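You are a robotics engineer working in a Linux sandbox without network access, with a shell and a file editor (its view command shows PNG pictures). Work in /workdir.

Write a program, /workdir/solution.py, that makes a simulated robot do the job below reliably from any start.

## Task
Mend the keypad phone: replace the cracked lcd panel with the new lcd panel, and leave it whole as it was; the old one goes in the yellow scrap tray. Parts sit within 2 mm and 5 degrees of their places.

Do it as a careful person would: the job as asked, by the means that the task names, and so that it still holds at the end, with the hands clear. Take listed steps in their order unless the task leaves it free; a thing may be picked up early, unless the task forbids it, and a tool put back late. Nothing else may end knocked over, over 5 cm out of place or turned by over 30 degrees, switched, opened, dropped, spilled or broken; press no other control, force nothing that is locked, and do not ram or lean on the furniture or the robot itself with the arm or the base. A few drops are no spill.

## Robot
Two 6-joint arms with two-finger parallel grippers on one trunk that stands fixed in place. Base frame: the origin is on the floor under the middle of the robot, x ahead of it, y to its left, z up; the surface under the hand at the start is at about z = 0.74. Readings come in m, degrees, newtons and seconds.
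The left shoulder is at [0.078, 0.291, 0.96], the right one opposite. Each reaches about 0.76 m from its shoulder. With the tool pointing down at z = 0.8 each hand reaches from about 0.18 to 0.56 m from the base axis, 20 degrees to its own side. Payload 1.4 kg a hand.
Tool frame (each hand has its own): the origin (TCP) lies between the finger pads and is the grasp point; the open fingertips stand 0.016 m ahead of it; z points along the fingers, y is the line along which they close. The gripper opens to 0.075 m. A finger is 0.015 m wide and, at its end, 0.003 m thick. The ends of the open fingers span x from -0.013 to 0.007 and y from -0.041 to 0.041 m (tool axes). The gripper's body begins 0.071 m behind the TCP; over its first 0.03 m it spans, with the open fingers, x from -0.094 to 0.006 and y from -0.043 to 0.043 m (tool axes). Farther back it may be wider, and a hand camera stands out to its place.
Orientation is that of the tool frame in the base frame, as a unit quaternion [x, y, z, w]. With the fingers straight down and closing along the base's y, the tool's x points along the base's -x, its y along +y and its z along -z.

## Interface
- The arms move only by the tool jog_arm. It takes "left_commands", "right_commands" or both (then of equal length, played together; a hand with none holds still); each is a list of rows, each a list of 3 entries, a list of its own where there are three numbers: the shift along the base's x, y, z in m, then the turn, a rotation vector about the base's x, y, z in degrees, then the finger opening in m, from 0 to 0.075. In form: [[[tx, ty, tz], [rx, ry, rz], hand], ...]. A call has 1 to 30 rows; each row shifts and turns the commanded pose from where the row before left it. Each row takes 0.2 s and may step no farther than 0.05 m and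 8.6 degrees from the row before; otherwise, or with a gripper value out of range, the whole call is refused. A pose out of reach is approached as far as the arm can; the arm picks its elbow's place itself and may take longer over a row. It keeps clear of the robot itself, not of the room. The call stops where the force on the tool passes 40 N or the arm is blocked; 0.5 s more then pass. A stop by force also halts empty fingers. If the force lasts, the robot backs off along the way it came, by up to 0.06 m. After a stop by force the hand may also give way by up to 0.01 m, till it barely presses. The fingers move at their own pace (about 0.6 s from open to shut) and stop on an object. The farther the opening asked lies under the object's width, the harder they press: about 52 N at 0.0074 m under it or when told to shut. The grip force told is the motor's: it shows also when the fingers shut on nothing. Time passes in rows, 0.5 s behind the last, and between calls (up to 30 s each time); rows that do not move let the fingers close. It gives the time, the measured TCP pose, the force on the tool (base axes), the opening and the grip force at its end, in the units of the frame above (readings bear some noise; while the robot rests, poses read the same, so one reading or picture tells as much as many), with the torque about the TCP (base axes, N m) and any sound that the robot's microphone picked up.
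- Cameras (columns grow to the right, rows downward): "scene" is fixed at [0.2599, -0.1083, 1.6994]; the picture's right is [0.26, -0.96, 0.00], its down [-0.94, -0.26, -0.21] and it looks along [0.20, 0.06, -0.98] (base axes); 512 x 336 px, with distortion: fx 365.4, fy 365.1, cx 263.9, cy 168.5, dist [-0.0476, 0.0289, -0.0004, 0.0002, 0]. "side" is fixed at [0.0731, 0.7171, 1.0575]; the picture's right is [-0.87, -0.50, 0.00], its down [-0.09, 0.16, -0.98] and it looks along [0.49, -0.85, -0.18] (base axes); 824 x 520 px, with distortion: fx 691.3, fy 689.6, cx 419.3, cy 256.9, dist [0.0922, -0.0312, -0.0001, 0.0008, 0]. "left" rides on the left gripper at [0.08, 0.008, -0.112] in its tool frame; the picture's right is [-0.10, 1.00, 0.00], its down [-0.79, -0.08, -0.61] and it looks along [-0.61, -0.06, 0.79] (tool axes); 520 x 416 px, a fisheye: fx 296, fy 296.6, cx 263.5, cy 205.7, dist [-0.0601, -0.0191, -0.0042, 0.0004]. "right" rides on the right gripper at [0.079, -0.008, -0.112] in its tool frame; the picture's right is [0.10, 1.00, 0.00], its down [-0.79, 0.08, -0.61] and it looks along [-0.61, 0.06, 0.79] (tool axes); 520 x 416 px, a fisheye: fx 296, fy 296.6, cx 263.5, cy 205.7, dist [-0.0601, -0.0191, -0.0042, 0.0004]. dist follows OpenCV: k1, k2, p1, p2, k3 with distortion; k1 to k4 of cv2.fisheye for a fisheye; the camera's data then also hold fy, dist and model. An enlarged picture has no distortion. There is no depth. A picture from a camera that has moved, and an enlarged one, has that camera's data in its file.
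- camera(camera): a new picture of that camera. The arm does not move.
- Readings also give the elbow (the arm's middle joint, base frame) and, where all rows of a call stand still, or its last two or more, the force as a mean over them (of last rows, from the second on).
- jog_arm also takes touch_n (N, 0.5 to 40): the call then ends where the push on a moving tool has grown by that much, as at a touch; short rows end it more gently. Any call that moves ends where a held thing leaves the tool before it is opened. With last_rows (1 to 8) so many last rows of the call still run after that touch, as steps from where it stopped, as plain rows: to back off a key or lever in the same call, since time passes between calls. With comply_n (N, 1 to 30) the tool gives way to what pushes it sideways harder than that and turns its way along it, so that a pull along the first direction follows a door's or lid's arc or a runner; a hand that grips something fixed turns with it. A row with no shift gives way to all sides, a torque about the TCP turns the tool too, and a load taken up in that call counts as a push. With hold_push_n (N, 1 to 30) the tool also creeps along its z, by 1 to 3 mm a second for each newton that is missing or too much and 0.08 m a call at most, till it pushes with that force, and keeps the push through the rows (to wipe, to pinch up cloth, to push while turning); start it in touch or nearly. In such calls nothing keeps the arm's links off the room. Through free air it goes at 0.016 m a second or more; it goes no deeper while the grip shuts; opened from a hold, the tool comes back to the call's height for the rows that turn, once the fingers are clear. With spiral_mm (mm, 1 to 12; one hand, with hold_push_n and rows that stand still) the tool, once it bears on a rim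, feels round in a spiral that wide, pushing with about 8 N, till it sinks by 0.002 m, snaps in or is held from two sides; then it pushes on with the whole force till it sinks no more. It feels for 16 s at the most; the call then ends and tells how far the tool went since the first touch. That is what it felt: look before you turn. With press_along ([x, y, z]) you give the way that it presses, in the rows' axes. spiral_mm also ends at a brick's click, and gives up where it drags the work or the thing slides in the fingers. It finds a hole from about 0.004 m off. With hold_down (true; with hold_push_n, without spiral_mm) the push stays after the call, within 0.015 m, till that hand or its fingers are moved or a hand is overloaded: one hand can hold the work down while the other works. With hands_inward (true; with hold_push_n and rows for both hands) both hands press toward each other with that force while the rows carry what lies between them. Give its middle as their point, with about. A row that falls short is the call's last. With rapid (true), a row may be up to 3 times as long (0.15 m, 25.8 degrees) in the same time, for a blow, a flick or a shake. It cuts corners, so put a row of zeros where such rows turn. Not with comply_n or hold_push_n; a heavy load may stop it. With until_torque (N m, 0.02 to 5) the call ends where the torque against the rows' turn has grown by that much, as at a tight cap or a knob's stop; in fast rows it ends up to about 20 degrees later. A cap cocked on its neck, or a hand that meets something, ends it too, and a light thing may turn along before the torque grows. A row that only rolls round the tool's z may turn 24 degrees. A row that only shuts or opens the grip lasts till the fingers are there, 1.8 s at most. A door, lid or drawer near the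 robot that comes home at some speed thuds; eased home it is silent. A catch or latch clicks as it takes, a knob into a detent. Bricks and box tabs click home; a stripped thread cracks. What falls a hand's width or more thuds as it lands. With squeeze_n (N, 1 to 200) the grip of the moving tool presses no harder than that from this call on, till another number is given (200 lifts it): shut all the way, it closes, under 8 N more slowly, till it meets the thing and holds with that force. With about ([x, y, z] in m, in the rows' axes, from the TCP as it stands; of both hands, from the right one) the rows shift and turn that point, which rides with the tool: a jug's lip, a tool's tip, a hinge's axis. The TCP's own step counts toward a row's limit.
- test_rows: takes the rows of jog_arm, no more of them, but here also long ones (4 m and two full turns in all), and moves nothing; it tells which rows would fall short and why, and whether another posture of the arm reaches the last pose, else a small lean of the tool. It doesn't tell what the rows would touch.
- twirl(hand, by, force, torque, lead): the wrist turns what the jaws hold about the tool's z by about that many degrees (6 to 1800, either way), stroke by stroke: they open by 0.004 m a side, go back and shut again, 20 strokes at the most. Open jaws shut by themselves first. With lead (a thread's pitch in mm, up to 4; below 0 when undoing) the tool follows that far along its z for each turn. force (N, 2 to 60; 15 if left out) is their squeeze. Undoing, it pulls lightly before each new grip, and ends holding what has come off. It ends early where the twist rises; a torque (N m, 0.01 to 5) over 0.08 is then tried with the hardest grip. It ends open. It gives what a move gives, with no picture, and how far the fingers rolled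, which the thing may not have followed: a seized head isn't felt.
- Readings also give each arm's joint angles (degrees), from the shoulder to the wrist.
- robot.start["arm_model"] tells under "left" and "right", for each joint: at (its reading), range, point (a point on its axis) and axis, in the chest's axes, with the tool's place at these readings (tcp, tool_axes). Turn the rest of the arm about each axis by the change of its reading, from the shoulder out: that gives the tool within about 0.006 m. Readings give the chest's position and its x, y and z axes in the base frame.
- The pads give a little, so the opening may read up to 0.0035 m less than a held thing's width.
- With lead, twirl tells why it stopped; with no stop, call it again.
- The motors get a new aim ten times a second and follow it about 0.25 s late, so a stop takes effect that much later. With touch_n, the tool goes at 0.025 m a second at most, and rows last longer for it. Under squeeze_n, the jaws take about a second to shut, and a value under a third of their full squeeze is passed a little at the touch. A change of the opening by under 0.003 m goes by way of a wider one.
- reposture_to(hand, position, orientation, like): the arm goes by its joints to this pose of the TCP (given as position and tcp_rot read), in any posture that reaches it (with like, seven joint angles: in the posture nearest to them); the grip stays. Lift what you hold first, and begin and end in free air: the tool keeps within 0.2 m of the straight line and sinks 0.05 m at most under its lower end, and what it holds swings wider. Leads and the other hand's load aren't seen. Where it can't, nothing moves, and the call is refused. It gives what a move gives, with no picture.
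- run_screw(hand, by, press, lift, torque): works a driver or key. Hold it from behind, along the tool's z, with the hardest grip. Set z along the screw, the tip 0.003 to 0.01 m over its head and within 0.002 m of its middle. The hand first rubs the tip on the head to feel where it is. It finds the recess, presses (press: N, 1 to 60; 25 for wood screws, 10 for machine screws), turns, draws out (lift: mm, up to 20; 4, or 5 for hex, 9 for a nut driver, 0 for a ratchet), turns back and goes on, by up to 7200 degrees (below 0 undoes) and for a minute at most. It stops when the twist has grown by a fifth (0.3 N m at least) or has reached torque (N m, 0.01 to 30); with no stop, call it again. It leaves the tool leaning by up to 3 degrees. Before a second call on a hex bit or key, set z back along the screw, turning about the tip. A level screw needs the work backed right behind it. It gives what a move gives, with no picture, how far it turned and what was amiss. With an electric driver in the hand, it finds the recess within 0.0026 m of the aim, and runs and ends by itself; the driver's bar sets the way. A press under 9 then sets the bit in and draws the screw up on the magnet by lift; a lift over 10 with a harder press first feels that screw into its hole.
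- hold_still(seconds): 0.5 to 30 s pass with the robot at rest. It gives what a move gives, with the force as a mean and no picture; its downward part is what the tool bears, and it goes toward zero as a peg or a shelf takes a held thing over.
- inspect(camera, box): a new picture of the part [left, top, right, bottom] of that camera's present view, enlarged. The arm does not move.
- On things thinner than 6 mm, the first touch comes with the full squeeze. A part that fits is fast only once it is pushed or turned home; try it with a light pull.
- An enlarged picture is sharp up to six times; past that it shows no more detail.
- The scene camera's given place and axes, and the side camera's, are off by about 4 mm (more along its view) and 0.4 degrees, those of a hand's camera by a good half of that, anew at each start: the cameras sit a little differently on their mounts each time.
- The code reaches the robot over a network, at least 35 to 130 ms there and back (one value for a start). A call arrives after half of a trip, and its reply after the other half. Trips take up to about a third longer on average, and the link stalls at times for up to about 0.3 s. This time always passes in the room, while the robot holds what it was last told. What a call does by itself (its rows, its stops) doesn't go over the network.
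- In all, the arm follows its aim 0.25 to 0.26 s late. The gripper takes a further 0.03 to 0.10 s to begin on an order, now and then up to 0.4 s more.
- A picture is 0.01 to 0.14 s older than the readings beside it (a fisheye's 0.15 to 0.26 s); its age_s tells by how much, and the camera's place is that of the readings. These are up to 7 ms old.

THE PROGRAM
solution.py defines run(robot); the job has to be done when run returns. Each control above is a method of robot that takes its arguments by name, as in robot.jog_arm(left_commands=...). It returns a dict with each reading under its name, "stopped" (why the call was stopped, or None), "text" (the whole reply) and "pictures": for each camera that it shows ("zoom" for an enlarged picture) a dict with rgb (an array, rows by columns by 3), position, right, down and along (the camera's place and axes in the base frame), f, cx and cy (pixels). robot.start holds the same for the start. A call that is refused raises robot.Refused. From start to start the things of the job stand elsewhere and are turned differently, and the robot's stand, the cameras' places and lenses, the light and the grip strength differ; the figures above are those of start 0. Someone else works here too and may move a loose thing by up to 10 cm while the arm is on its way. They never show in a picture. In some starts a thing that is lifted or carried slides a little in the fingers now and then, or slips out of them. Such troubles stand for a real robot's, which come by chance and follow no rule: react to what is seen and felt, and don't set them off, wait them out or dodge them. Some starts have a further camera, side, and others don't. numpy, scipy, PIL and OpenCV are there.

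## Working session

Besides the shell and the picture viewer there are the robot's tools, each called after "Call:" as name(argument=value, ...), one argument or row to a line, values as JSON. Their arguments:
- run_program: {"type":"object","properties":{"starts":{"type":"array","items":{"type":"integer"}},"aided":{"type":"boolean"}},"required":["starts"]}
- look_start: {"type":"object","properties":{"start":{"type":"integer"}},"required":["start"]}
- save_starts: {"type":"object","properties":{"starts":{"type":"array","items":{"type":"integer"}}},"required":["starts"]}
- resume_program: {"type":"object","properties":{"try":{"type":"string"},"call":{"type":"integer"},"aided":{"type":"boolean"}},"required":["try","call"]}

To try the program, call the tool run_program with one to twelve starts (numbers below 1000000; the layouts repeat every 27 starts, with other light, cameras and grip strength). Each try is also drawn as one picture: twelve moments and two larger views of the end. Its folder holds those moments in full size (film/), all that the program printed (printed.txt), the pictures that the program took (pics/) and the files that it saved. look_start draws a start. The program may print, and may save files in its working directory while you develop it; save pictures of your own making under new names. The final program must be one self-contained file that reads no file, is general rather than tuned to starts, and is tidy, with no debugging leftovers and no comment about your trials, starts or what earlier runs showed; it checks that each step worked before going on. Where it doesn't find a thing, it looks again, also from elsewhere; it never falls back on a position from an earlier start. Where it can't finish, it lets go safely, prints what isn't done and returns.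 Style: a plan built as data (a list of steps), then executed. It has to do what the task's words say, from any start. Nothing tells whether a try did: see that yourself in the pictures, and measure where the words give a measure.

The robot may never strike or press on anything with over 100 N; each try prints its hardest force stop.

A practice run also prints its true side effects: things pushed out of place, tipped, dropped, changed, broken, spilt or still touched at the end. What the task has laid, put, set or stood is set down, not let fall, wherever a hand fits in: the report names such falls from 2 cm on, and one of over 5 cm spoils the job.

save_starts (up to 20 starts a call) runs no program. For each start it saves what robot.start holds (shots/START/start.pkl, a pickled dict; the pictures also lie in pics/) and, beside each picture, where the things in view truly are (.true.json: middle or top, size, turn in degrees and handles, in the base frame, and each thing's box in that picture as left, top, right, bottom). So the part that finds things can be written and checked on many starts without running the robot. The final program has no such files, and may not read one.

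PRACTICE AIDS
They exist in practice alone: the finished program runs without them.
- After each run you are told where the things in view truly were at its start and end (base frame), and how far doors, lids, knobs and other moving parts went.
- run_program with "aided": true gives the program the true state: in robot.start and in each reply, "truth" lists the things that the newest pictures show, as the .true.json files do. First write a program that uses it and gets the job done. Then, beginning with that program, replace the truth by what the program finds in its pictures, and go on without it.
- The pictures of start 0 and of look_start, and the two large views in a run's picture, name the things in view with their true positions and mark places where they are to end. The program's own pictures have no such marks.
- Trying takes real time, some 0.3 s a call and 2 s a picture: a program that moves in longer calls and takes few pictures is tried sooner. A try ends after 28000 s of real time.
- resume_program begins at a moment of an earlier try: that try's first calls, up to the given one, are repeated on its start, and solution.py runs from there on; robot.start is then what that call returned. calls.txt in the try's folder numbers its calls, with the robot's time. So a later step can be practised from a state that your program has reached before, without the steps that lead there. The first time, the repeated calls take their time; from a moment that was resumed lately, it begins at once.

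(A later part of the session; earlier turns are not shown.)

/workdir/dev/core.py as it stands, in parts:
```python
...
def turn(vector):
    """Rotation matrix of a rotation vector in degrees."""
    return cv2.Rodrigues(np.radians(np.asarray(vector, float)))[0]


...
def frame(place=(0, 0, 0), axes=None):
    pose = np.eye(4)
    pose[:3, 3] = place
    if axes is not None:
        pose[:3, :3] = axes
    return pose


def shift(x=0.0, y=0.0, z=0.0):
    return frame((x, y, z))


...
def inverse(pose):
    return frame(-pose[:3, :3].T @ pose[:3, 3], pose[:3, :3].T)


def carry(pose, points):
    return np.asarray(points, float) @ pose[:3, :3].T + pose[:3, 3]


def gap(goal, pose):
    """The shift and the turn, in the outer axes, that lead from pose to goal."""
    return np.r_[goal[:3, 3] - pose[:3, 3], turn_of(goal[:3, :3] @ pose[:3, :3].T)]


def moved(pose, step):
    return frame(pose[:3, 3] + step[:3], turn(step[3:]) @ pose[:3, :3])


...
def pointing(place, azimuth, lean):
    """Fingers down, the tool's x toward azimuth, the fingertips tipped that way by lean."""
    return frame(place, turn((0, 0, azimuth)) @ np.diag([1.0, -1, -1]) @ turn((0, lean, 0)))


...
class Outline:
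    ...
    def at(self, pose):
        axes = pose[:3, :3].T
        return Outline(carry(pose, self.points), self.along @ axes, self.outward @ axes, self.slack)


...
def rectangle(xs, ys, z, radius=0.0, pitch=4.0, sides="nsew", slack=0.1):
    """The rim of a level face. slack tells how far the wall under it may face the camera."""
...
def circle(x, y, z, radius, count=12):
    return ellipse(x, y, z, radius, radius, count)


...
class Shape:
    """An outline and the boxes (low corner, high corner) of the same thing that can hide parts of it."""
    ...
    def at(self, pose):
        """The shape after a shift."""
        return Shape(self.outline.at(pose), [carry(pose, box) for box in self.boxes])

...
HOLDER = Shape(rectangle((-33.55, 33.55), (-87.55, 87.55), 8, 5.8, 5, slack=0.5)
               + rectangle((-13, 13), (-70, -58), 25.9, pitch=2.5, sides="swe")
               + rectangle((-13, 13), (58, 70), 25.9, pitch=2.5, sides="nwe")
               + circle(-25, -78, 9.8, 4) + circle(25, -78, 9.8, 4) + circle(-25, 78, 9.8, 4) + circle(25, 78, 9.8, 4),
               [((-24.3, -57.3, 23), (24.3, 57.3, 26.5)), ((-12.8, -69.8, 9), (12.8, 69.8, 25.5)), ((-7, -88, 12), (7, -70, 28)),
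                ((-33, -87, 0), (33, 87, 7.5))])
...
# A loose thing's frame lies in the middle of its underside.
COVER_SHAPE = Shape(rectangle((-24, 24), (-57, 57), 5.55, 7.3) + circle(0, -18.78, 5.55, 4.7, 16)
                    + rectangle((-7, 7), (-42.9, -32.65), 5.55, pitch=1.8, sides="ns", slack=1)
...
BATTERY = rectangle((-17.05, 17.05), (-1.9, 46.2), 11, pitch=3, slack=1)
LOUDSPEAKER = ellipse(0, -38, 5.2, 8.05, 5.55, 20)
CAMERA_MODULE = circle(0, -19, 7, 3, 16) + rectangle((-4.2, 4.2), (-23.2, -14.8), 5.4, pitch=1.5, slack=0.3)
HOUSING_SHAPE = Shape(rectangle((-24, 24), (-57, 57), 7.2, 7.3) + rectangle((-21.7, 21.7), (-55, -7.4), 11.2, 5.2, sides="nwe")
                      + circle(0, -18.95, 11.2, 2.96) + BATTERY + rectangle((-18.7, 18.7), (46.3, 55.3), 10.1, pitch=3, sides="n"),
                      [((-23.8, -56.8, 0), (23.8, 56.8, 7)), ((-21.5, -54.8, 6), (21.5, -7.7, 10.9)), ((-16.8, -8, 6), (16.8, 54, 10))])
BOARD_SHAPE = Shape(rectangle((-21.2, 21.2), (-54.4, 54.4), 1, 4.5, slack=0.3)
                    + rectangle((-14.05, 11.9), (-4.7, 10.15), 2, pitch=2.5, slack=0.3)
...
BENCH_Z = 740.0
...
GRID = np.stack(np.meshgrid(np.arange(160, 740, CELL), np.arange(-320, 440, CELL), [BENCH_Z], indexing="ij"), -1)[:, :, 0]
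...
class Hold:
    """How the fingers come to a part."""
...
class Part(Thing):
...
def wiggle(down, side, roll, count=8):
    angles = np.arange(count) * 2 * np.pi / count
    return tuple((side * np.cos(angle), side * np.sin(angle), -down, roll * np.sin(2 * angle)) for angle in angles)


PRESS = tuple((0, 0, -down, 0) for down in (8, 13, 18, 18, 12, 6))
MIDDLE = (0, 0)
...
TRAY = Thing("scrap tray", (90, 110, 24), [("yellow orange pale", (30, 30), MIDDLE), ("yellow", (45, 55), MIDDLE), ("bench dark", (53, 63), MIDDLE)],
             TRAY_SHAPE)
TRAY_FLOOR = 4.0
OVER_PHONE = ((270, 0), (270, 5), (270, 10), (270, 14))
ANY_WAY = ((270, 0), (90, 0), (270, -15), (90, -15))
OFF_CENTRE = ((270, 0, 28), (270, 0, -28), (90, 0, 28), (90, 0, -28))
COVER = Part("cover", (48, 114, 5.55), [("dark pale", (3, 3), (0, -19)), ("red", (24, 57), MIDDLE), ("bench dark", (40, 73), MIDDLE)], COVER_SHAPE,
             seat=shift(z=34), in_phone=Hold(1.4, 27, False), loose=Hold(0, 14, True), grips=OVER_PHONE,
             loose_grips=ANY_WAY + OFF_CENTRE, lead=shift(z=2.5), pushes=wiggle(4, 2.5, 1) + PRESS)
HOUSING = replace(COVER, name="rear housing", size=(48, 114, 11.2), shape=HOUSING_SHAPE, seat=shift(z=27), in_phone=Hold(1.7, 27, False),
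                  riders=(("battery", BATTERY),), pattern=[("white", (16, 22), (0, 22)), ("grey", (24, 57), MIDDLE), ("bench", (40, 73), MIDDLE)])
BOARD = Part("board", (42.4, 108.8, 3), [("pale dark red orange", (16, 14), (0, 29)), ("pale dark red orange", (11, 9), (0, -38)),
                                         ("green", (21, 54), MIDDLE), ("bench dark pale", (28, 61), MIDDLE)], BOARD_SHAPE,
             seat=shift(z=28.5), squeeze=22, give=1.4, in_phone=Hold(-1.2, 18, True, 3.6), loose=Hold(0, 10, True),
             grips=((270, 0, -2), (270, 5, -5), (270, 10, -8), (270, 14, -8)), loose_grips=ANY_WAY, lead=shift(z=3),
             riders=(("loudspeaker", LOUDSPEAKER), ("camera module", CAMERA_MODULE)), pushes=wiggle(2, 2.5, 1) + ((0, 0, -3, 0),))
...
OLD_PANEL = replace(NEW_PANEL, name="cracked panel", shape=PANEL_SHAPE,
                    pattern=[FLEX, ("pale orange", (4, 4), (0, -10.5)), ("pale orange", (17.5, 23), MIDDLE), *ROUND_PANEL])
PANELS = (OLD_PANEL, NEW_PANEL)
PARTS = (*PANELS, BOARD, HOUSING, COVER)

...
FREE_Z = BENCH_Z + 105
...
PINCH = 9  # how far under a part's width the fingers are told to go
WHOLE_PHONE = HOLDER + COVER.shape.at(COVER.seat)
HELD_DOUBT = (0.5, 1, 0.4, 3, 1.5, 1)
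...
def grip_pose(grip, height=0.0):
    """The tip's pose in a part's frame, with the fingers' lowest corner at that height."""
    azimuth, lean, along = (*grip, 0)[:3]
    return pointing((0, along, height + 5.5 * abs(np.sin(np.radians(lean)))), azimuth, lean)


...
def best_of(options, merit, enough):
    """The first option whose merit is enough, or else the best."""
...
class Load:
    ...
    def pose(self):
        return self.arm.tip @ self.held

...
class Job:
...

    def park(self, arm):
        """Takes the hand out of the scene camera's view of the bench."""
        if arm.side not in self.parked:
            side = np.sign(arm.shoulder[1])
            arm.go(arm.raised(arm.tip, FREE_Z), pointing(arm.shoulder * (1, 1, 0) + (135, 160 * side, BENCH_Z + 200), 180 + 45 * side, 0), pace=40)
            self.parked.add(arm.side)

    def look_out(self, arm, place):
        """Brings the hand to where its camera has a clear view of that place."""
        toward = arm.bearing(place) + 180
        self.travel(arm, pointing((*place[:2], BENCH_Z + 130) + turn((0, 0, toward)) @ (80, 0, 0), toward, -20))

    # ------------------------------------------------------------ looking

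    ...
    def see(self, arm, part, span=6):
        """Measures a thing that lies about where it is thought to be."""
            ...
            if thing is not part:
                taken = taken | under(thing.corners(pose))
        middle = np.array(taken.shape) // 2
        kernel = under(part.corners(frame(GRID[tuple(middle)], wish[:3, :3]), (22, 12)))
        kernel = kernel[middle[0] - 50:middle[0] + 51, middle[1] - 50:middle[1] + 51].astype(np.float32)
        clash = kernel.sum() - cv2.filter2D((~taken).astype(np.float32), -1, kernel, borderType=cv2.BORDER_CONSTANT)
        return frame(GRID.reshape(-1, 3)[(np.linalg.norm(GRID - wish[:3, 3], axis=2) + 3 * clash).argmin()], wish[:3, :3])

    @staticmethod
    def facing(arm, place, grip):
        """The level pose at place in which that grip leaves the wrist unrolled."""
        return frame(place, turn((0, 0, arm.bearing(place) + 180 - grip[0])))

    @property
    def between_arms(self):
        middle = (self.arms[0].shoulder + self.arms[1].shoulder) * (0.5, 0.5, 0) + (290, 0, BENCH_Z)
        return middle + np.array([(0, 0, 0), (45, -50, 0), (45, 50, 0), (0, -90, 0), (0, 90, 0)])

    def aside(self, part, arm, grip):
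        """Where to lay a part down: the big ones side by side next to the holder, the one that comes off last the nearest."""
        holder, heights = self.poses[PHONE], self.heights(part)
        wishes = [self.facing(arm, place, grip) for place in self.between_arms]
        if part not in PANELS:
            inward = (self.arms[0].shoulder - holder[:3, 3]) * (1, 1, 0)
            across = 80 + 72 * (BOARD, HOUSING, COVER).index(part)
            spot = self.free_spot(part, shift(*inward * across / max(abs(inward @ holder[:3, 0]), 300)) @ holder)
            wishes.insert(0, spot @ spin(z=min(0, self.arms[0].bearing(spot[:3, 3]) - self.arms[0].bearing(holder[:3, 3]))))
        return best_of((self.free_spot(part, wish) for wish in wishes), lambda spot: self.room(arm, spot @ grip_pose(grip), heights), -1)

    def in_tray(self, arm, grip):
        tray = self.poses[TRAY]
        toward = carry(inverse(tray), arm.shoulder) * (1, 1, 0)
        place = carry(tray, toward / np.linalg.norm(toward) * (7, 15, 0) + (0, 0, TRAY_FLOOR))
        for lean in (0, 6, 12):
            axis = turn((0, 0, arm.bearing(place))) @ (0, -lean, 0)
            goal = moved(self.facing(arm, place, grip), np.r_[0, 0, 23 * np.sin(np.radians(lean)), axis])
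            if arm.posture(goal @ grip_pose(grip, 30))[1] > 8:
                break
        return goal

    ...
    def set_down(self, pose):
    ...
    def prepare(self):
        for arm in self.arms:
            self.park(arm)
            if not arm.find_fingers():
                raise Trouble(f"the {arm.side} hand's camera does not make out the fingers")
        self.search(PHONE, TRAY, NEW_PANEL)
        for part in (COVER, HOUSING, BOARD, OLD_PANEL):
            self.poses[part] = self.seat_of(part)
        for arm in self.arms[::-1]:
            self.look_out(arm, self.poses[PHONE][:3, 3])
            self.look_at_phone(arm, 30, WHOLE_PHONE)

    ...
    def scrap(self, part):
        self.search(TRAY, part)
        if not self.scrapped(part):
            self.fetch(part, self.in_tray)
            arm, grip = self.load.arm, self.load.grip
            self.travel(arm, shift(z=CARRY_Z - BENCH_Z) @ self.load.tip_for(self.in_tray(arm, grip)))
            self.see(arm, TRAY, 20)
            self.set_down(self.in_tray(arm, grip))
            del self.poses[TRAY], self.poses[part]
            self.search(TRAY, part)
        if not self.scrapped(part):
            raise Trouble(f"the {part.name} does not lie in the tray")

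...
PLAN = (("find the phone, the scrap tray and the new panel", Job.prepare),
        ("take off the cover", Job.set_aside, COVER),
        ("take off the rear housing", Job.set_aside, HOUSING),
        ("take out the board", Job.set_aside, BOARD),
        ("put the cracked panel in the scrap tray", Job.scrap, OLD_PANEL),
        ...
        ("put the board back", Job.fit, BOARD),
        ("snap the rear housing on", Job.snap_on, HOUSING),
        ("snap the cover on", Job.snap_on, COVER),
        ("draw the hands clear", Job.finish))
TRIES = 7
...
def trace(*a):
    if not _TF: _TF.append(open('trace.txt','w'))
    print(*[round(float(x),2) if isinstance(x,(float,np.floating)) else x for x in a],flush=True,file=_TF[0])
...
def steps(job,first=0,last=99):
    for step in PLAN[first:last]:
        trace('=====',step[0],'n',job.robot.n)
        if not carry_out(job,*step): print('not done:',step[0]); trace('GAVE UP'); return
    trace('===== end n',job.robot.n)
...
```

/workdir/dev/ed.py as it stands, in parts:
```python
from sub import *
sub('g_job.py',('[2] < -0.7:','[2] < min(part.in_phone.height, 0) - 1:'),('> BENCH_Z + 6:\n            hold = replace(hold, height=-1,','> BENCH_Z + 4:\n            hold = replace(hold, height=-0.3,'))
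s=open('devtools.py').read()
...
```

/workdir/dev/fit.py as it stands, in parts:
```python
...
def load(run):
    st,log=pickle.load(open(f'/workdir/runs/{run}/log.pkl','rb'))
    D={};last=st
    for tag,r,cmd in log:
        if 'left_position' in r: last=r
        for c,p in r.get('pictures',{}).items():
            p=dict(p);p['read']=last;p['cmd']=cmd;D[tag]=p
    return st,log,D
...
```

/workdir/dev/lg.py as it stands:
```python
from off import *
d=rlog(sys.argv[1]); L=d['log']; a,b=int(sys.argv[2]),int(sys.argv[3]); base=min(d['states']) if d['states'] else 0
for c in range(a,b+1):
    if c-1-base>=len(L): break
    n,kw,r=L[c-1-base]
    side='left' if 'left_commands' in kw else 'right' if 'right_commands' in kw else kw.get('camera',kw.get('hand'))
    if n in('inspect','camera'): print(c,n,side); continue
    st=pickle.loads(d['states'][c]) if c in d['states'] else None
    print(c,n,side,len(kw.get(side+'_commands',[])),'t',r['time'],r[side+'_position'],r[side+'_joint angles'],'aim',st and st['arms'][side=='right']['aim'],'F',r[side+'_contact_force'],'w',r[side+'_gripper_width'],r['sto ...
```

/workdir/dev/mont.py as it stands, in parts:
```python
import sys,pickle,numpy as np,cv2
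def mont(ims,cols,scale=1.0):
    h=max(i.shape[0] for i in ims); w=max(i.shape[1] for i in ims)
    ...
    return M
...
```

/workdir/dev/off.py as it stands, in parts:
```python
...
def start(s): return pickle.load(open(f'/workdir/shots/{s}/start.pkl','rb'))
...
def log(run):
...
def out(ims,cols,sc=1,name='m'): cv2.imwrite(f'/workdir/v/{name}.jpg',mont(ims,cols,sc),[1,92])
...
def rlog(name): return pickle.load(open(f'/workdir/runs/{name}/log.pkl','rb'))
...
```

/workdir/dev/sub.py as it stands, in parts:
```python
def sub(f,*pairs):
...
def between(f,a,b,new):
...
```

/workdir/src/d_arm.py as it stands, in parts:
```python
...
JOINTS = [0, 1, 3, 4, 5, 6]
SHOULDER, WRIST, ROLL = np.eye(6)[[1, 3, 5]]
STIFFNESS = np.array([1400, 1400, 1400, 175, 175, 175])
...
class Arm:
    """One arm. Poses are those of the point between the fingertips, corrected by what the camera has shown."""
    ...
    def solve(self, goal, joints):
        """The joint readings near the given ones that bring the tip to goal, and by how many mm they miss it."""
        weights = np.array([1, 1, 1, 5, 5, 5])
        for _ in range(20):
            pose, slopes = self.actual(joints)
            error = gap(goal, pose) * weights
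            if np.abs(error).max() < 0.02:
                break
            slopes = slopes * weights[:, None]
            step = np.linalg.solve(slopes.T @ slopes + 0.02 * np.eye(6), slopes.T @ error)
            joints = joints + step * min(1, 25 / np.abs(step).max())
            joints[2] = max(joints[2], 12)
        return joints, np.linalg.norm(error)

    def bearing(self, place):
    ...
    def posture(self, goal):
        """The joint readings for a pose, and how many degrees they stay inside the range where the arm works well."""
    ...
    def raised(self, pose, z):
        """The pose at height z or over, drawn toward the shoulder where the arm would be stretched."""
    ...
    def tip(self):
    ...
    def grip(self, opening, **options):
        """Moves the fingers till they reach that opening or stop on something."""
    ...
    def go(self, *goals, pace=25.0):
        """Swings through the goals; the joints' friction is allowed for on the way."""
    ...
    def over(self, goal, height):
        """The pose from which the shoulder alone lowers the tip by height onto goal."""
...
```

```bash
cd /workdir/dev && cat > bare.py <<'E'
from sn import *
import glob,json
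ims=[]
for run in sys.argv[1:]:
    d=rlog(run); st=pickle.loads(d['states'][16]); b,s=np.unpackbits(st['bare'])[:2*GRID[...,0].size].reshape(2,*GRID.shape[:2])>0
    im=np.zeros((*b.shape,3),np.uint8); im[b]=(200,120,40); im[s]=(0,0,220); im=im[::-1,::-1]
    ims.append(cv2.resize(im,None,fx=1.2,fy=1.2,interpolation=cv2.INTER_NEAREST))
    ims.append(cv2.resize(np.asarray(d['start']['pictures']['scene']['rgb'])[...,::-1].astype(np.uint8),(ims[-1].shape[1],ims[-1].shape[0])))
out(ims,2)
E
python3 bare.py 055_start46 055_start48
```

```text
(no output)
```

View /workdir/v/m.jpg

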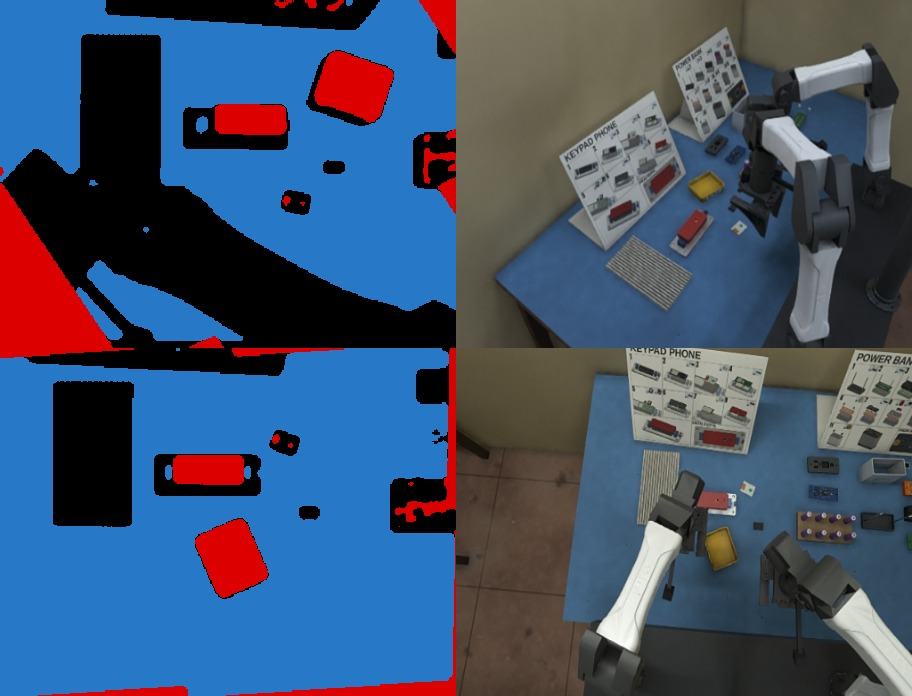

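```bash
cd /workdir/dev && cat > cams.py <<'E'
from off import *
import glob
seen={}
for f in sorted(glob.glob('/workdir/shots/*/start.pkl')):
    d=pickle.load(open(f,'rb')); seen[int(f.split('/')[-2])]=d
for r in sorted(glob.glob('/workdir/runs/05[45]_*')+glob.glob('/workdir/runs/047_*')):
    seen[int(r.split('start')[-1])]=pickle.load(open(r+'/log.pkl','rb'))['start']
pickle.dump({k:dict(v,pictures={c:{a:(b if a!='rgb' else np.asarray(b,np.uint8)) for a,b in p.items()} for c,p in v['pictures'].items()}) for k,v in seen.items()},open('/workdir/v/starts.pkl','wb'))
print('; '.join('%d %s%s'%(k,np.round(np.array(v['pictures']['scene']['position'])*100).astype(int).tolist(),'s' if 'side' in v['pictures'] else '') for k,v in sorted(seen.items(),key=lambda kv:(kv[0]%27,kv[0]))))
E
python3 cams.py
```

```text
0 [26, -11, 170]s; 27 [15, 4, 168]s; 1 [22, -3, 166]s; 28 [17, 26, 174]s; 2 [24, -16, 166]s; 29 [30, 32, 168]s; 3 [35, 29, 163]s; 30 [37, 16, 166]s; 4 [35, 10, 168]s; 31 [31, -4, 167]s; 5 [25, 39, 173]s; 32 [17, 29, 208]s; 6 [27, 2, 164]s; 33 [43, 11, 168]s; 7 [27, 30, 170]s; 34 [45, -10, 175]s; 8 [32, 9, 171]s; 9 [0, 6, 203]s; 10 [34, -5, 172]s; 11 [7, 8, 198]s; 12 [27, -11, 169]s; 39 [28, 7, 172]s; 13 [30, 8, 168]s; 40 [58, 19, 177]s; 14 [20, 7, 166]s; 41 [26, 3, 168]s; 15 [35, -5, 170]s; 42 [14, 9, 165]s; 16 [32, 21, 172]s; 43 [23, 26, 174]s; 17 [22, -10, 169]s; 44 [16, -5, 168]s; 18 [12, -1, 206]s; 45 [31, 11, 173]s; 19 [16, 9, 169]s; 46 [4, 77, 171]s; 20 [12, 8, 167]s; 47 [27, -5, 172]s; 21 [29, 22, 173]s; 48 [26, 15, 173]s; 22 [30, 12, 172]s; 49 [23, 14, 171]s; 23 [16, 9, 172]s; 50 [10, 12, 172]s; 24 [32, -12, 172]s; 51 [16, 3, 167]s; 25 [31, 2, 170]s; 26 [30, -8, 169]s
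```

```bash
cd /workdir && sq() { sed 's/  */ /g; s/\[ /[/g'; }; sed -n '/take out the board/,/put the cracked/p' runs/055_start45/trace.txt | grep -av "sync\|land \|lined" | sq | cut -c1-160 | head -50; grep -a rider runs/055_start45/trace2.txt | grep -a False
```

```text
===== take out the board n 63
direct 1.95 left (270, 5, -5)
PICK board left (270, 5, -5) n 63
 see board 0.92 135 moved [0.15 0.48 -0.25 0.42 0.26 -0.02] at [522.75 40.81 768.25] tilt 0.49 seat [0.15 0.48 -0.25 0.42 0.26 -0.02]
 see board 0.95 140 moved [0.01 -0.09 0.45 -0.34 -0.10 -0.06] at [522.77 40.72 768.70] tilt 0.17 seat [0.16 0.39 0.20 0.08 0.16 -0.08]
 see board 0.94 138 moved [-0.02 0.11 -0.05 -0.07 0.01 0.02] at [522.75 40.83 768.65] tilt 0.17 seat [0.14 0.49 0.15 0.01 0.17 -0.06]
 see board 0.97 142 moved [0.02 0.00 -0.01 0.03 0.02 -0.01] at [522.77 40.83 768.64] tilt 0.19 seat [0.16 0.50 0.14 0.04 0.19 -0.07]
 see board 0.91 134 moved [0.03 -0.01 0.06 -0.09 -0.07 -0.03] at [522.80 40.82 768.70] tilt 0.13 seat [0.19 0.48 0.20 -0.05 0.12 -0.09]
 landed [0.01 -0.17 -0.50 -0.06 -0.85 0.15] turned [-0.09 -0.07 -0.03] n 92
 grip 41.0 n 94 [-0.06 0.99 0.24 0.96 0.00 -0.13]
 load board 0.87 109 w 41.0 moved [-0.01 0.31 -0.00 0.07 -0.23 0.05] held [0.02 -5.35 -1.21 -5.92 0.18 0.11]
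SET DOWN board [278.00 -72.00 740.00] n 96
 [call 97] stopped in row 24 (left hand): the held thing left the tool; the commanded pose is now the measured one None
TROUBLE take out the board the left arm was stopped: stopped in row 24 (left hand): the held thing left the tool; the commanded pose is now the measured one n 9
search board 0.79 [364.00 -64.00 740.00] -75.0
 outline 0.92 [364.07 -64.04 739.41] -73.82 1.52
 see board 0.88 130 moved [0.09 1.64 1.57 0.16 -0.17 0.32] at [364.13 -62.30 741.57] tilt 0.23 seat 
TIDY board [-158.38 -102.77 1.57] [0.24 -0.05 -73.50] left (270, 0, -2) crowding 20.42 n 110
SHOVE board -3.04 left [-11.87 -67.40 0.00] 90.0 [0.99 0.11 0.00] n 110
 see board 0.75 91 moved [-2.24 -2.34 0.37 0.01 0.74 -0.56] at [361.89 -64.64 741.94] tilt 0.59 seat 
search board 0.82 [404.00 -54.00 740.00] -75.0
 outline 0.9 [404.58 -54.41 741.79] -74.74 1.7
 see board 0.86 127 moved [0.27 1.05 -0.01 -0.33 -0.01 0.12] at [405.02 -53.66 739.99] tilt 0.33 seat 
TIDY board [-117.50 -94.10 -0.01] [-0.27 -0.22 -74.62] right (270, 0, -2) crowding 22.17 n 125
SHOVE board 1.06 right [-11.87 67.40 0.00] 180.0 [-0.90 -0.43 0.00] n 125
 see board 0.89 101 moved [-0.29 1.44 2.50 1.90 1.19 -0.29] at [404.73 -52.22 742.49] tilt 1.97 seat 
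search board 0.83 [374.00 -64.00 740.00] -75.0
 outline 0.95 [373.04 -65.53 739.70] -75.94 0.45
 see board 0.97 143 moved [0.71 1.16 1.50 -0.41 -0.78 0.13] at [373.73 -64.32 741.50] tilt 0.88 seat 
TIDY board [-148.78 -104.79 1.50] [0.17 -0.93 -75.81] left (270, 0, -2) crowding 20.89 n 141
SHOVE board 1.62 right [-11.87 67.40 0.00] -90.0 [-0.91 -0.41 0.00] n 141
 see board 0.93 125 moved [-0.90 0.28 -0.46 0.54 0.19 0.12] at [372.83 -64.04 741.04] tilt 0.6 seat 
search board 0.84 [334.00 -76.00 740.00] -75.0
 outline 0.96 [334.42 -76.10 741.87] -74.75 1.2
 see board 0.99 145 moved [0.35 0.71 1.45 -0.33 -0.52 0.15] at [334.81 -75.75 741.45] tilt 0.62 seat 
TIDY board [-187.69 -116.26 1.45] [0.06 -0.66 -74.60] left (270, 0, -2) crowding 20.84 n 158
SHOVE board 2.0 left [-34.20 -30.46 0.00] -90.0 [0.43 -0.90 0.00] n 158
 see board 0.91 82 moved [-1.16 -1.49 0.12 0.14 0.10 0.03] at [333.65 -77.25 741.57] tilt 0.47 seat 
search board 0.84 [344.00 -104.00 740.00] -67.5
 outline 0.9 [344.26 -103.77 742.07] -67.32 0.42
===== put the cracked panel in the scrap tray n 171
127   rider camera module False
144   rider loudspeaker False
```

```bash
cd /workdir && sq() { sed 's/  */ /g; s/\[ /[/g'; }; sed -n '/take off the rear/,/take out the board/p' runs/055_start48/trace.txt | grep -av "sync\|see rear" | sq | cut -c1-150 | head -60
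```

```text
===== take off the rear housing n 44
direct 2.0 left (270, 0)
PICK rear housing left (270, 0) n 44
 lined [-0.44 1.26 -0.38 -0.52 -0.88 0.15] n 56
 lined [-1.23 0.56 0.10 -0.46 -0.77 0.08] n 58
 grip 47.1 n 61 [-0.61 -0.05 0.20 0.81 0.19 -0.23]
 [call 62] None pop
 load rear housing 0.88 136 w 47.1 moved [-0.19 -0.18 0.33 -0.12 0.12 0.01] held [0.19 -0.50 1.26 -0.68 -0.52 0.14]
SET DOWN rear housing [374.00 190.00 740.00] n 65
 [call 66] stopped in row 18 (left hand): the held thing left the tool; the commanded pose is now the measured one None
TROUBLE take off the rear housing the left arm was stopped: stopped in row 18 (left hand): the held thing left the tool; the commanded pose is now the
search rear housing 0.92 [464.00 138.00 740.00] 15.0
 outline 0.89 [466.31 136.50 737.14] 13.24 9.96
TIDY rear housing [-62.19 46.05 5.01] [-0.71 -9.00 13.43] left (90, 0) crowding 0 n 79
PICK rear housing left (90, 0) n 79
 lined [1.10 -2.22 2.96 0.76 0.05 -0.07] n 106
 lined [0.79 -2.67 3.49 0.60 0.01 0.04] n 117
 lined [1.33 -2.69 3.19 0.53 0.53 0.06] n 128
 lined [1.05 -2.56 3.44 0.73 -0.66 -0.09] n 139
 lined [1.67 -2.51 3.77 0.32 0.06 0.13] n 150
 lined [0.46 -3.10 3.56 0.40 -0.31 0.06] n 161
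 lined [0.92 -3.12 3.31 0.57 -0.28 0.10] n 172
 lined [0.99 -2.58 3.42 0.39 -0.20 0.19] n 183
TROUBLE take off the rear housing the fingers do not get beside the rear housing n 183
TIDY rear housing [-63.77 42.91 4.44] [-0.81 -8.46 13.07] left (90, -15) crowding 0 n 187
PICK rear housing left (90, -15) n 187
 poor 0.7 [462.38 137.39 743.46]
 wide 0.8 102 [462.34 137.26 743.49]
 lined [0.56 -0.05 0.46 -0.10 -0.08 -0.14] n 201
 land 12.2 12.2 z 751.92 ahead [0.04 3.45 0.33 -0.37 -0.02 0.03] lag 1.27 push 1.52 F [-4.1, 1.0, 8.8]
 poor 0.66 [462.13 138.31 743.65]
 wide 0.8 108 [462.06 138.16 743.49]
 landed [4.42 -4.47 5.23 -4.06 2.27 1.12] turned [2.81 -3.70 0.27] n 205
 lined [1.51 -0.70 0.83 -0.33 -0.97 0.01] n 212
 poor 0.71 [462.69 136.77 743.51]
 wide 0.79 100 [462.57 136.66 743.48]
 lined [1.26 -0.68 0.86 -0.06 -0.24 0.01] n 216
 land 12.2 12.2 z 752.04 ahead [-0.01 3.52 0.22 -0.27 0.00 -0.00] lag 1.35 push 1.52 F [-4.5, 1.9, 8.0]
 poor 0.69 [462.30 137.87 743.90]
 wide 0.78 106 [462.19 137.62 743.76]
 landed [5.15 -4.45 4.88 -4.18 2.00 1.29] turned [2.65 -3.81 0.17] n 220
 lined [0.26 -0.45 0.20 -0.26 -0.60 0.11] n 227
 poor 0.71 [463.46 138.00 743.43]
 wide 0.79 100 [463.28 137.99 743.40]
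 land 12.2 12.2 z 752.15 ahead [0.00 3.66 0.28 -0.32 0.08 -0.01] lag 1.4 push 1.52 F [-4.7, 1.4, 9.0]
 poor 0.64 [462.72 138.41 743.54]
 wide 0.81 108 [462.64 138.30 743.40]
 landed [4.39 -5.55 5.32 -3.70 2.10 1.43] turned [2.86 -4.61 0.28] n 232
TROUBLE take off the rear housing the fingers missed the rear housing n 235
TIDY rear housing [-62.21 44.36 4.68] [-0.49 -9.10 12.89] left (90, 0, 28) crowding 0 n 239
SHOVE rear housing -11.64 left [-13.44 -70.00 0.00] 90.0 [-0.05 1.00 0.00] n 239
 land 12 12 z 742.22 ahead [-0.05 2.06 -0.21 0.00 -0.09 0.09] lag 1.49 push 0.5 F [-1.1, 0.1, 3.4]
search rear housing 0.92 [462.00 160.00 740.00] 15.0
 outline 0.75 [464.48 160.38 729.29] 12.33 7.87
TIDY rear housing [-65.55 68.16 3.94] [-2.82 -5.48 11.81] left (270, 10) crowding 0 n 256
PICK rear housing left (270, 10) n 256
 land 12.2 12.2 z 741.58 ahead [0.01 2.42 0.10 -0.20 0.02 0.06] lag 1.25 push 1.47 F [-1.6, 0.8, 4.6]
 landed [0.40 -0.97 -0.87 -1.40 1.45 -0.10] turned [-0.77 1.39 -0.30] n 265
 grip 47.5 n 267 [2.49 0.07 1.37 -1.40 0.56 -0.31]
 load rear housing 0.81 147 w 47.5 moved [-0.36 0.25 0.60 -0.02 -0.25 -0.60] held [0.29 -0.03 -0.57 -8.47 -1.25 0.65]
```

```bash
cd /workdir && cp -r src v/src_055 && python3 - <<'E'
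import sys; sys.path.insert(0,'dev')
from sub import *
sub('d_arm.py',('''            slopes = slopes * weights[:, None]
            step = np.linalg.solve(slopes.T @ slopes + 0.02 * np.eye(6), slopes.T @ error)
''','''            slopes = slopes * weights[:, None]
            step = np.linalg.solve(slopes.T @ slopes + 0.02 * np.eye(6), slopes.T @ error)
            if joints[2] + step[2] < 12:  # at full stretch the other joints do what they can
                error -= slopes[:, 2] * (12 - joints[2])
                step = np.linalg.solve(slopes.T @ slopes + np.diag(0.02 + 1e6 * ELBOW), slopes.T @ error) + ELBOW * (12 - joints[2])
'''),('''            joints[2] = max(joints[2], 12)
''',''),('SHOULDER, WRIST, ROLL = np.eye(6)[[1, 3, 5]]','SHOULDER, ELBOW, WRIST, ROLL = np.eye(6)[[1, 2, 3, 5]]'))
between('g_job.py','    def park(self','    def look_out','''    def park(self, arm):
        """Takes the hand out of the scene camera's view of the bench."""
        def clearance(tip):
            sight = tip[:3, 3] + (0, 0, 190) - self.scene.pose[:3, 3]
            return np.linalg.norm(self.scene.pose[:3, 3] + sight * (BENCH_Z - self.scene.pose[2, 3]) / sight[2] - GRID.mean((0, 1)))

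        if arm.side not in self.parked:
            places = (pointing(arm.shoulder * (1, 1, 0) + turn((0, 0, swing)) @ (210, 0, BENCH_Z + 200), 180 + swing, 0)
                      for swing in np.sign(arm.shoulder[1]) * np.array((50, 70, 90)))
            arm.go(arm.raised(arm.tip, FREE_Z), best_of(places, clearance, 400), pace=40)
            self.parked.add(arm.side)

''')
between('g_job.py','    def in_tray(self','    @staticmethod\n    def room','''    def in_tray(self, arm, grip, most=12):
        """Where to lay a panel in the tray; it is tipped, by up to most, where that spares the arm a stretch."""
        tray = self.poses[TRAY]
        toward = carry(inverse(tray), arm.shoulder) * (1, 1, 0)
        place = carry(tray, toward / np.linalg.norm(toward) * (7, 15, 0) + (0, 0, TRAY_FLOOR))
        for lean in range(0, min(most, 54 + grip[1]) + 1, 6):
            axis = turn((0, 0, arm.bearing(place))) @ (0, -lean, 0)
            goal = moved(self.facing(arm, place, grip), np.r_[0, 0, 23 * np.sin(np.radians(lean)), axis])
            if arm.posture(goal @ grip_pose(grip, 30))[1] > 8 - lean / 2:
                break
        return goal

''')
sub('g_job.py',('self.set_down(self.in_tray(arm, grip))','self.set_down(self.in_tray(arm, grip, 24))'),
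('WHOLE_PHONE = HOLDER + COVER.shape.at(COVER.seat)','WHOLE_PHONE = HOLDER + BACK.shape.at(BACK.seat)'),
('(BOARD, HOUSING, COVER).index(part)','(BOARD, BACK).index(part)'),
('for part in (COVER, HOUSING, BOARD, OLD_PANEL):','for part in (BACK, BOARD, OLD_PANEL):'),
('''        ("take off the cover", Job.set_aside, COVER),
        ("take off the rear housing", Job.set_aside, HOUSING),
''','''        ("take off the back", Job.set_aside, BACK),
'''),('''        ("snap the rear housing on", Job.snap_on, HOUSING),
        ("snap the cover on", Job.snap_on, COVER),
''','''        ("snap the back on", Job.snap_on, BACK),
'''))
between('f_parts.py','COVER = Part(','BOARD = Part(','''# The back is the rear housing with the battery in it and the red cover on it.
BACK = Part("back", (48, 114, 12.55), [("dark pale", (3, 3), (0, -19)), ("red", (24, 57), MIDDLE), ("bench dark", (40, 73), MIDDLE)], BACK_SHAPE,
            seat=shift(z=27), in_phone=Hold(3, 27, False), loose=Hold(0, 14, True), grips=OVER_PHONE,
            loose_grips=ANY_WAY + OFF_CENTRE, lead=shift(z=2.5), pushes=wiggle(4, 2.5, 1) + PRESS)
''')
sub('f_parts.py',('PARTS = (*PANELS, BOARD, HOUSING, COVER)','PARTS = (*PANELS, BOARD, BACK)'))
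between('c_shapes.py','COVER_SHAPE =','LOUDSPEAKER =','''BACK_SHAPE = Shape(rectangle((-24, 24), (-57, 57), 12.55, 7.3) + circle(0, -18.78, 12.55, 4.7, 16)
                   + rectangle((-7, 7), (-42.9, -32.65), 12.55, pitch=1.8, sides="ns", slack=1)
                   + rectangle((-17, 17), (-56.5, 0), 12.55, sides="s", slack=1), [((-24, -57, 0), (24, 57, 12.4))])
''')
between('c_shapes.py','HOUSING_SHAPE =','BOARD_SHAPE =','')
E
cat > dev/e26.py <<'E'
def main(robot):
    job=robot.job=Job(robot); steps(job,0,1)
    seed=int(job.scene.rgb.sum())%100003; rng=np.random.default_rng(seed)
    for h in (3,5,6.5):
        BACK.in_phone.height=h
        trace('HEIGHT',h); steps(job,1,2); print('height',h,'back z',round(job.poses[BACK][2,3]-BENCH_Z,1))
        job.see(job.arms[0],BACK); 
        if abs(job.poses[BACK][2,3]-BENCH_Z)>4: break
        steps(job,6,7)
E
./mk.sh dev/ehead.py dev/e26.py; cd dev; python3 - <<'E'
from off import *
import core
d=pickle.load(open('/workdir/v/starts.pkl','rb'))[41]
class R: start=d
a=Arm(R,'right')
for x in (560,590,600,620,660):
    g=pointing((x,-102,750),200,0); q,m=a.posture(g); print(x,q,m,gap(a.over(g,22),g))
E
```

```text
560 [21.49 73.53 37.00 65.58 90.00  1.50] -360.58601198038536 [-21.08  -8.30  19.44   2.24  -5.70  -0.02]
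590 [20.46 73.59 37.00 62.93 90.00  0.46] -565.0723757440628 [-35.77 -13.34  18.10   3.09  -8.29  -0.01]
600 [20.14 73.61 37.00 62.00 90.00  0.13] -633.855462988892 [-40.69 -14.92  17.67   3.36  -9.17  -0.00]
620 [19.52 73.68 37.00 60.10 90.00 -0.50] -772.0034200020687 [-50.60 -17.94  16.85   3.88 -10.94   0.01]
660 [18.39 73.89 37.00 56.18 90.00 -1.68] -1050.1414235484601 [-70.66 -23.49  15.36   4.82 -14.52   0.06]
```

Call:
run_program(
  starts=[46],
)

```text
start 46: the program ran to its end; ended at 487 s after 388 calls; force stops 0; side effects: none; picture: runs/056_start46/film.png
truly, at the start (base frame, m): new lcd panel middle [0.41, -0.064, 0.742], turned -101.0 degrees; front housing middle [0.53, 0.042, 0.768], turned -90.0 degrees; rear housing middle [0.53, 0.042, 0.772], turned -90.0 degrees; red back cover middle [0.53, 0.042, 0.777], turned -90.0 degrees; scrap tray top [0.595, -0.143, 0.744], turned -108.0 degrees; purple cell middle [0.455, -0.283, 0.772], turned 98.0 degrees; purple cell middle [0.505, -0.283, 0.772], turned -90.0 degrees; purple cell middle [0.455, -0.333, 0.772], turned 145.0 degrees; purple cell middle [0.505, -0.333, 0.772], turned -43.0 degrees; purple cell middle [0.455, -0.383, 0.772], turned -168.0 degrees; yellow scrap tray middle [0.595, -0.143, 0.752], turned -108.0 degrees; purple cell middle [0.505, -0.383, 0.772], turned 4.0 degrees; purple cell middle [0.455, -0.433, 0.772], turned -121.0 degrees; purple cell middle [0.505, -0.433, 0.772], turned 51.0 degrees; blue control board middle [0.59, -0.358, 0.755], turned -92.0 degrees
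truly, at the end (base frame, m): new lcd panel middle [0.41, -0.064, 0.742], turned -101.0 degrees; white flat battery middle [0.53, 0.062, 0.775], turned -90.0 degrees; front housing middle [0.53, 0.042, 0.768], turned -90.0 degrees; rear housing middle [0.53, 0.042, 0.772], turned -90.0 degrees; red back cover middle [0.375, 0.126, 0.743], turned -90.0 degrees; scrap tray top [0.595, -0.143, 0.744], turned -108.0 degrees; purple cell middle [0.455, -0.433, 0.772], turned -121.0 degrees; purple cell middle [0.455, -0.383, 0.772], turned -168.0 degrees; purple cell middle [0.455, -0.333, 0.772], turned 145.0 degrees; yellow scrap tray middle [0.595, -0.143, 0.752], turned -108.0 degrees; purple cell middle [0.505, -0.433, 0.772], turned 51.0 degrees; purple cell middle [0.455, -0.283, 0.772], turned 98.0 degrees; purple cell middle [0.505, -0.383, 0.772], turned 4.0 degrees; purple cell middle [0.505, -0.333, 0.772], turned -43.0 degrees; power bank base middle [0.515, -0.553, 0.794], turned -90.0 degrees; purple cell middle [0.505, -0.283, 0.772], turned -90.0 degrees
height 3 back z -1.2
height 5 back z -1.2
snap the back on: the fingers missed the back
snap the back on: the fingers missed the back
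snap the back on: the fingers missed the back
snap the back on: the fingers missed the back
height 6.5 back z -8.0
```

```bash
cd /workdir/dev; python3 - <<'E'
from off import *
d=pickle.load(open('/workdir/v/starts.pkl','rb'))[41]
class R: start=d
a=Arm(R,'right'); print(a.limits)
def wrist(q):
    pose=np.eye(4); P=[]
    for pivot,axis,angle in zip(a.pivots,a.axes,q-a.home):
        P.append(carry(pose,pivot)); r=turn(axis*angle); pose=pose@frame(pivot-r@pivot,r)
    return np.array(P)
for e in (0,5,10,12,15,18,21,25,30,35,40,50,60,75):
    P=wrist(np.array([0,45,e,60,90,0.])); print(e,round(np.linalg.norm((P[3]-P[1])[[0,2]]),1),end='; ')
E
sq() { sed 's/  */ /g; s/\[ /[/g'; }; echo; grep -a "HEIGHT\|grip \|load back\|pop\|snap\|TROUBLE\|landed" ../runs/056_start46/trace.txt | sq | cut -c1-150 | head -50
```

```text
[[-148.00  173.00]
 [ -88.00  118.00]
 [   2.00  175.00]
 [ -88.00   88.00]
 [   2.00  178.00]
 [-118.00  118.00]]
0 512.5; 5 514.7; 10 516.0; 12 516.2; 15 516.2; 18 515.9; 21 515.2; 25 513.8; 30 511.1; 35 507.4; 40 502.8; 50 490.6; 60 474.8; 75 444.3; 
HEIGHT 3
 grip 47.8 n 30 [-0.53 0.39 -0.35 0.02 0.17 0.01]
 [call 31] None pop
 load back 0.79 83 w 47.8 moved [-0.03 0.10 -0.10 0.12 0.04 0.07] held [0.02 -0.52 3.45 -0.10 -0.13 -0.11]
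 load back 0.82 86 w 47.8 moved [-0.01 -0.15 0.29 -0.16 -0.11 -0.09] held [0.01 -0.38 3.17 0.07 -0.02 -0.03]
===== snap the back on n 46
 landed [0.40 0.87 0.97 0.73 0.64 0.01] turned [0.07 0.10 -0.02] n 55
 grip 47.8 n 57 [-4.04 0.53 -0.42 -0.51 -0.06 -0.17]
 load back 0.85 81 w 47.8 moved [-0.02 0.75 0.35 0.20 0.66 0.16] held [0.03 -0.35 0.63 0.44 0.07 -0.15]
 load back 0.82 78 w 47.8 moved [-0.01 0.05 -0.01 0.05 0.04 0.02] held [0.04 -0.40 0.64 0.40 0.03 -0.17]
 [call 67] None snap
 [call 69] None pop
 [call 74] None snap
 [call 75] None pop
 [call 79] None snap
 [call 102] None snap
HEIGHT 5
 grip 47.4 n 118 [0.41 -0.55 -0.52 0.19 0.13 -0.24]
 [call 119] None pop
 load back 0.78 82 w 47.4 moved [-0.10 0.03 -0.05 0.02 0.01 0.04] held [0.09 0.38 5.49 -0.21 -0.14 0.11]
 load back 0.85 89 w 47.4 moved [0.04 -0.06 0.12 -0.05 -0.09 0.01] held [0.05 0.44 5.38 -0.16 -0.05 0.10]
===== snap the back on n 131
 landed [-2.83 7.69 13.34 -0.31 -0.48 0.01] turned [0.15 -0.19 -0.07] n 142
 landed [-4.15 8.28 13.35 -0.02 -0.01 -0.23] turned [0.14 -0.64 0.02] n 153
 landed [-3.49 7.84 13.40 -0.40 -0.50 -0.03] turned [0.11 -0.15 -0.12] n 165
TROUBLE snap the back on the fingers missed the back n 168
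 landed [-5.08 8.79 13.31 -0.66 -1.04 0.26] turned [0.30 -0.24 -0.08] n 181
 landed [-2.86 7.91 13.11 0.11 -0.92 0.27] turned [0.23 -0.06 -0.18] n 191
 landed [-4.36 7.37 13.56 -1.03 -0.83 -0.13] turned [0.26 -0.75 -0.08] n 211
TROUBLE snap the back on the fingers missed the back n 214
 landed [-4.90 7.60 13.40 -0.40 -0.11 -0.35] turned [0.15 -0.22 -0.05] n 227
 landed [-3.71 8.88 13.67 -0.61 -0.71 -0.02] turned [0.20 -0.15 0.09] n 240
 landed [-2.15 9.06 13.77 -0.76 -0.14 0.06] turned [0.18 -0.08 -0.07] n 251
TROUBLE snap the back on the fingers missed the back n 254
 landed [-4.58 9.21 13.42 -0.72 -1.06 0.08] turned [0.22 -0.15 -0.18] n 267
 landed [-4.37 7.90 13.31 -0.61 -0.82 -0.05] turned [0.13 -0.01 -0.09] n 277
 landed [-5.23 8.50 13.35 -0.70 -0.80 -0.15] turned [0.26 -0.06 -0.03] n 288
TROUBLE snap the back on the fingers missed the back n 291
 landed [-6.33 7.57 13.38 -0.62 -0.91 -0.11] turned [0.48 -0.06 -0.06] n 304
 landed [-4.99 8.31 13.27 -0.26 -0.89 0.36] turned [0.36 0.02 -0.04] n 316
 landed [-1.06 -0.16 0.94 0.49 0.96 -0.33] turned [-0.23 0.34 0.19] n 327
 grip 47.4 n 329 [-2.58 1.96 -0.76 -0.73 0.11 0.41]
 load back 0.86 87 w 47.4 moved [-0.04 0.59 0.26 0.20 0.51 0.23] held [0.02 -1.47 1.81 -9.24 -0.02 -0.64]
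 load back 0.81 82 w 47.4 moved [0.02 0.00 -0.05 -0.03 0.03 -0.04] held [0.00 -1.47 1.86 -9.21 -0.05 -0.61]
 [call 341] None snap
HEIGHT 6.5
 grip 47.6 n 374 [-0.04 -0.11 -2.25 -0.08 -0.10 -0.05]
 [call 375] None pop
 load back 0.84 76 w 47.6 moved [-0.05 0.93 -2.53 0.10 0.50 0.02] held [-0.04 0.32 8.42 0.23 -0.37 0.13]
 load back 0.85 84 w 47.2 moved [0.14 0.00 -2.72 0.02 -0.24 0.16] held [0.03 0.26 11.14 0.19 -0.13 -0.02]
```

```bash
cd /workdir; sq() { sed 's/  */ /g; s/\[ /[/g'; }; sed -n '/^FIT back n 60/,/HEIGHT 5/p' runs/056_start46/trace.txt | sq | cut -c1-150 | head -50; grep -a "^FIT" runs/056_start46/trace.txt; cd dev; python3 lg.py 056_start46 65 80 | sq | cut -c1-230
```

```text
FIT back n 59
FIT back n 331
65 jog_arm left 2 t 97.1 [0.5301, 0.0382, 0.7966] [24.1, 67.6, 0.0, 41.9, 69.5, 87.8, 112.7] aim [24.25 68.09 41.22 69.74 87.77 112.81] F [-1.1, 1.2, 0.2] w 0.0478 []
66 jog_arm left 2 t 98.1 [0.5267, 0.0378, 0.7908] [24.3, 67.9, 0.0, 42.7, 69.1, 87.8, 112.7] aim [24.31 68.09 41.45 69.53 87.76 112.79] F [-6.4, 2.2, -0.8] w 0.0478 []
67 jog_arm left 2 t 99.1 [0.5272, 0.0384, 0.7874] [24.3, 67.3, 0.0, 44.6, 67.4, 88.0, 113.0] aim [24.34 67.72 42.03 69.12 87.88 112.88] F [10.1, -2.4, 1.4] w 0.0479 [('heard', 'snap')]
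68 jog_arm left 2 t 100.1 [0.5268, 0.0392, 0.7869] [24.2, 66.8, 0.0, 45.7, 66.6, 87.9, 112.9] aim [24.33 66.85 43.90 67.84 87.83 112.83] F [-0.9, 0.9, -3.9] w 0.0479 []
69 jog_arm left 2 t 101.1 [0.5266, 0.0396, 0.7868] [24.2, 67.3, 0.0, 44.8, 67.4, 87.9, 112.9] aim [24.24 66.92 43.84 67.96 87.58 112.67] F [-8.1, 2.5, -5.4] w 0.0479 [('heard', 'pop')]
70 inspect left
71 jog_arm left 2 t 102.5 [0.5264, 0.0398, 0.787] [24.1, 66.6, 0.0, 46.1, 66.4, 87.8, 112.9] aim [24.10 66.58 44.10 68.08 87.39 112.47] F [-4.9, 2.7, -4.0] w 0.0478 []
72 jog_arm left 2 t 103.5 [0.5282, 0.0402, 0.787] [24.0, 67.1, 0.0, 45.1, 66.9, 87.7, 112.7] aim [24.05 66.57 44.23 68.07 87.22 112.31] F [3.7, -1.7, -2.9] w 0.0478 []
73 jog_arm left 2 t 104.5 [0.5279, 0.0398, 0.7872] [24.0, 67.0, 0.0, 45.3, 66.7, 87.7, 112.7] aim [24.02 66.30 44.41 68.06 86.98 112.20] F [8.1, -3.9, 0.7] w 0.0478 []
74 jog_arm left 2 t 105.6 [0.5265, 0.0405, 0.7872] [24.0, 66.5, 0.0, 46.4, 66.1, 87.7, 112.6] aim [24.06 66.06 44.62 68.03 86.97 112.17] F [-3.3, 0.8, -4.2] w 0.0478 [('heard', 'snap')]
75 jog_arm left 2 t 106.6 [0.5269, 0.0383, 0.7965] [24.0, 66.4, 0.0, 44.5, 68.1, 86.9, 112.0] aim [24.05 66.12 44.53 68.16 86.82 112.12] F [-4.9, 1.7, -0.7] w 0.0478 [('heard', 'pop')]
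76 jog_arm left 2 t 107.6 [0.527, 0.039, 0.7939] [24.0, 67.2, 0.0, 43.5, 68.7, 87.3, 112.3] aim [23.99 66.44 43.94 68.61 86.83 112.20] F [-3.9, 1.6, -1.5] w 0.0478 []
77 inspect left
78 jog_arm left 2 t 109.0 [0.5285, 0.0404, 0.7903] [23.8, 67.7, 0.0, 43.2, 68.6, 87.4, 112.5] aim [23.93 67.04 43.15 69.01 86.94 112.33] F [-0.9, 0.8, -0.8] w 0.0478 []
79 jog_arm left 2 t 110.1 [0.5253, 0.0388, 0.7908] [23.9, 67.3, 0.0, 44.1, 68.3, 86.8, 112.1] aim [23.89 67.17 42.94 69.15 86.80 112.26] F [6.9, -2.7, 1.8] w 0.0479 [('heard', 'snap')]
80 jog_arm left 2 t 111.1 [0.5286, 0.0405, 0.7891] [23.8, 67.3, 0.0, 44.5, 67.4, 87.3, 112.1] aim [23.79 66.88 43.64 68.44 86.67 112.04] F [2.8, -1.4, -1.8] w 0.0478 []
```

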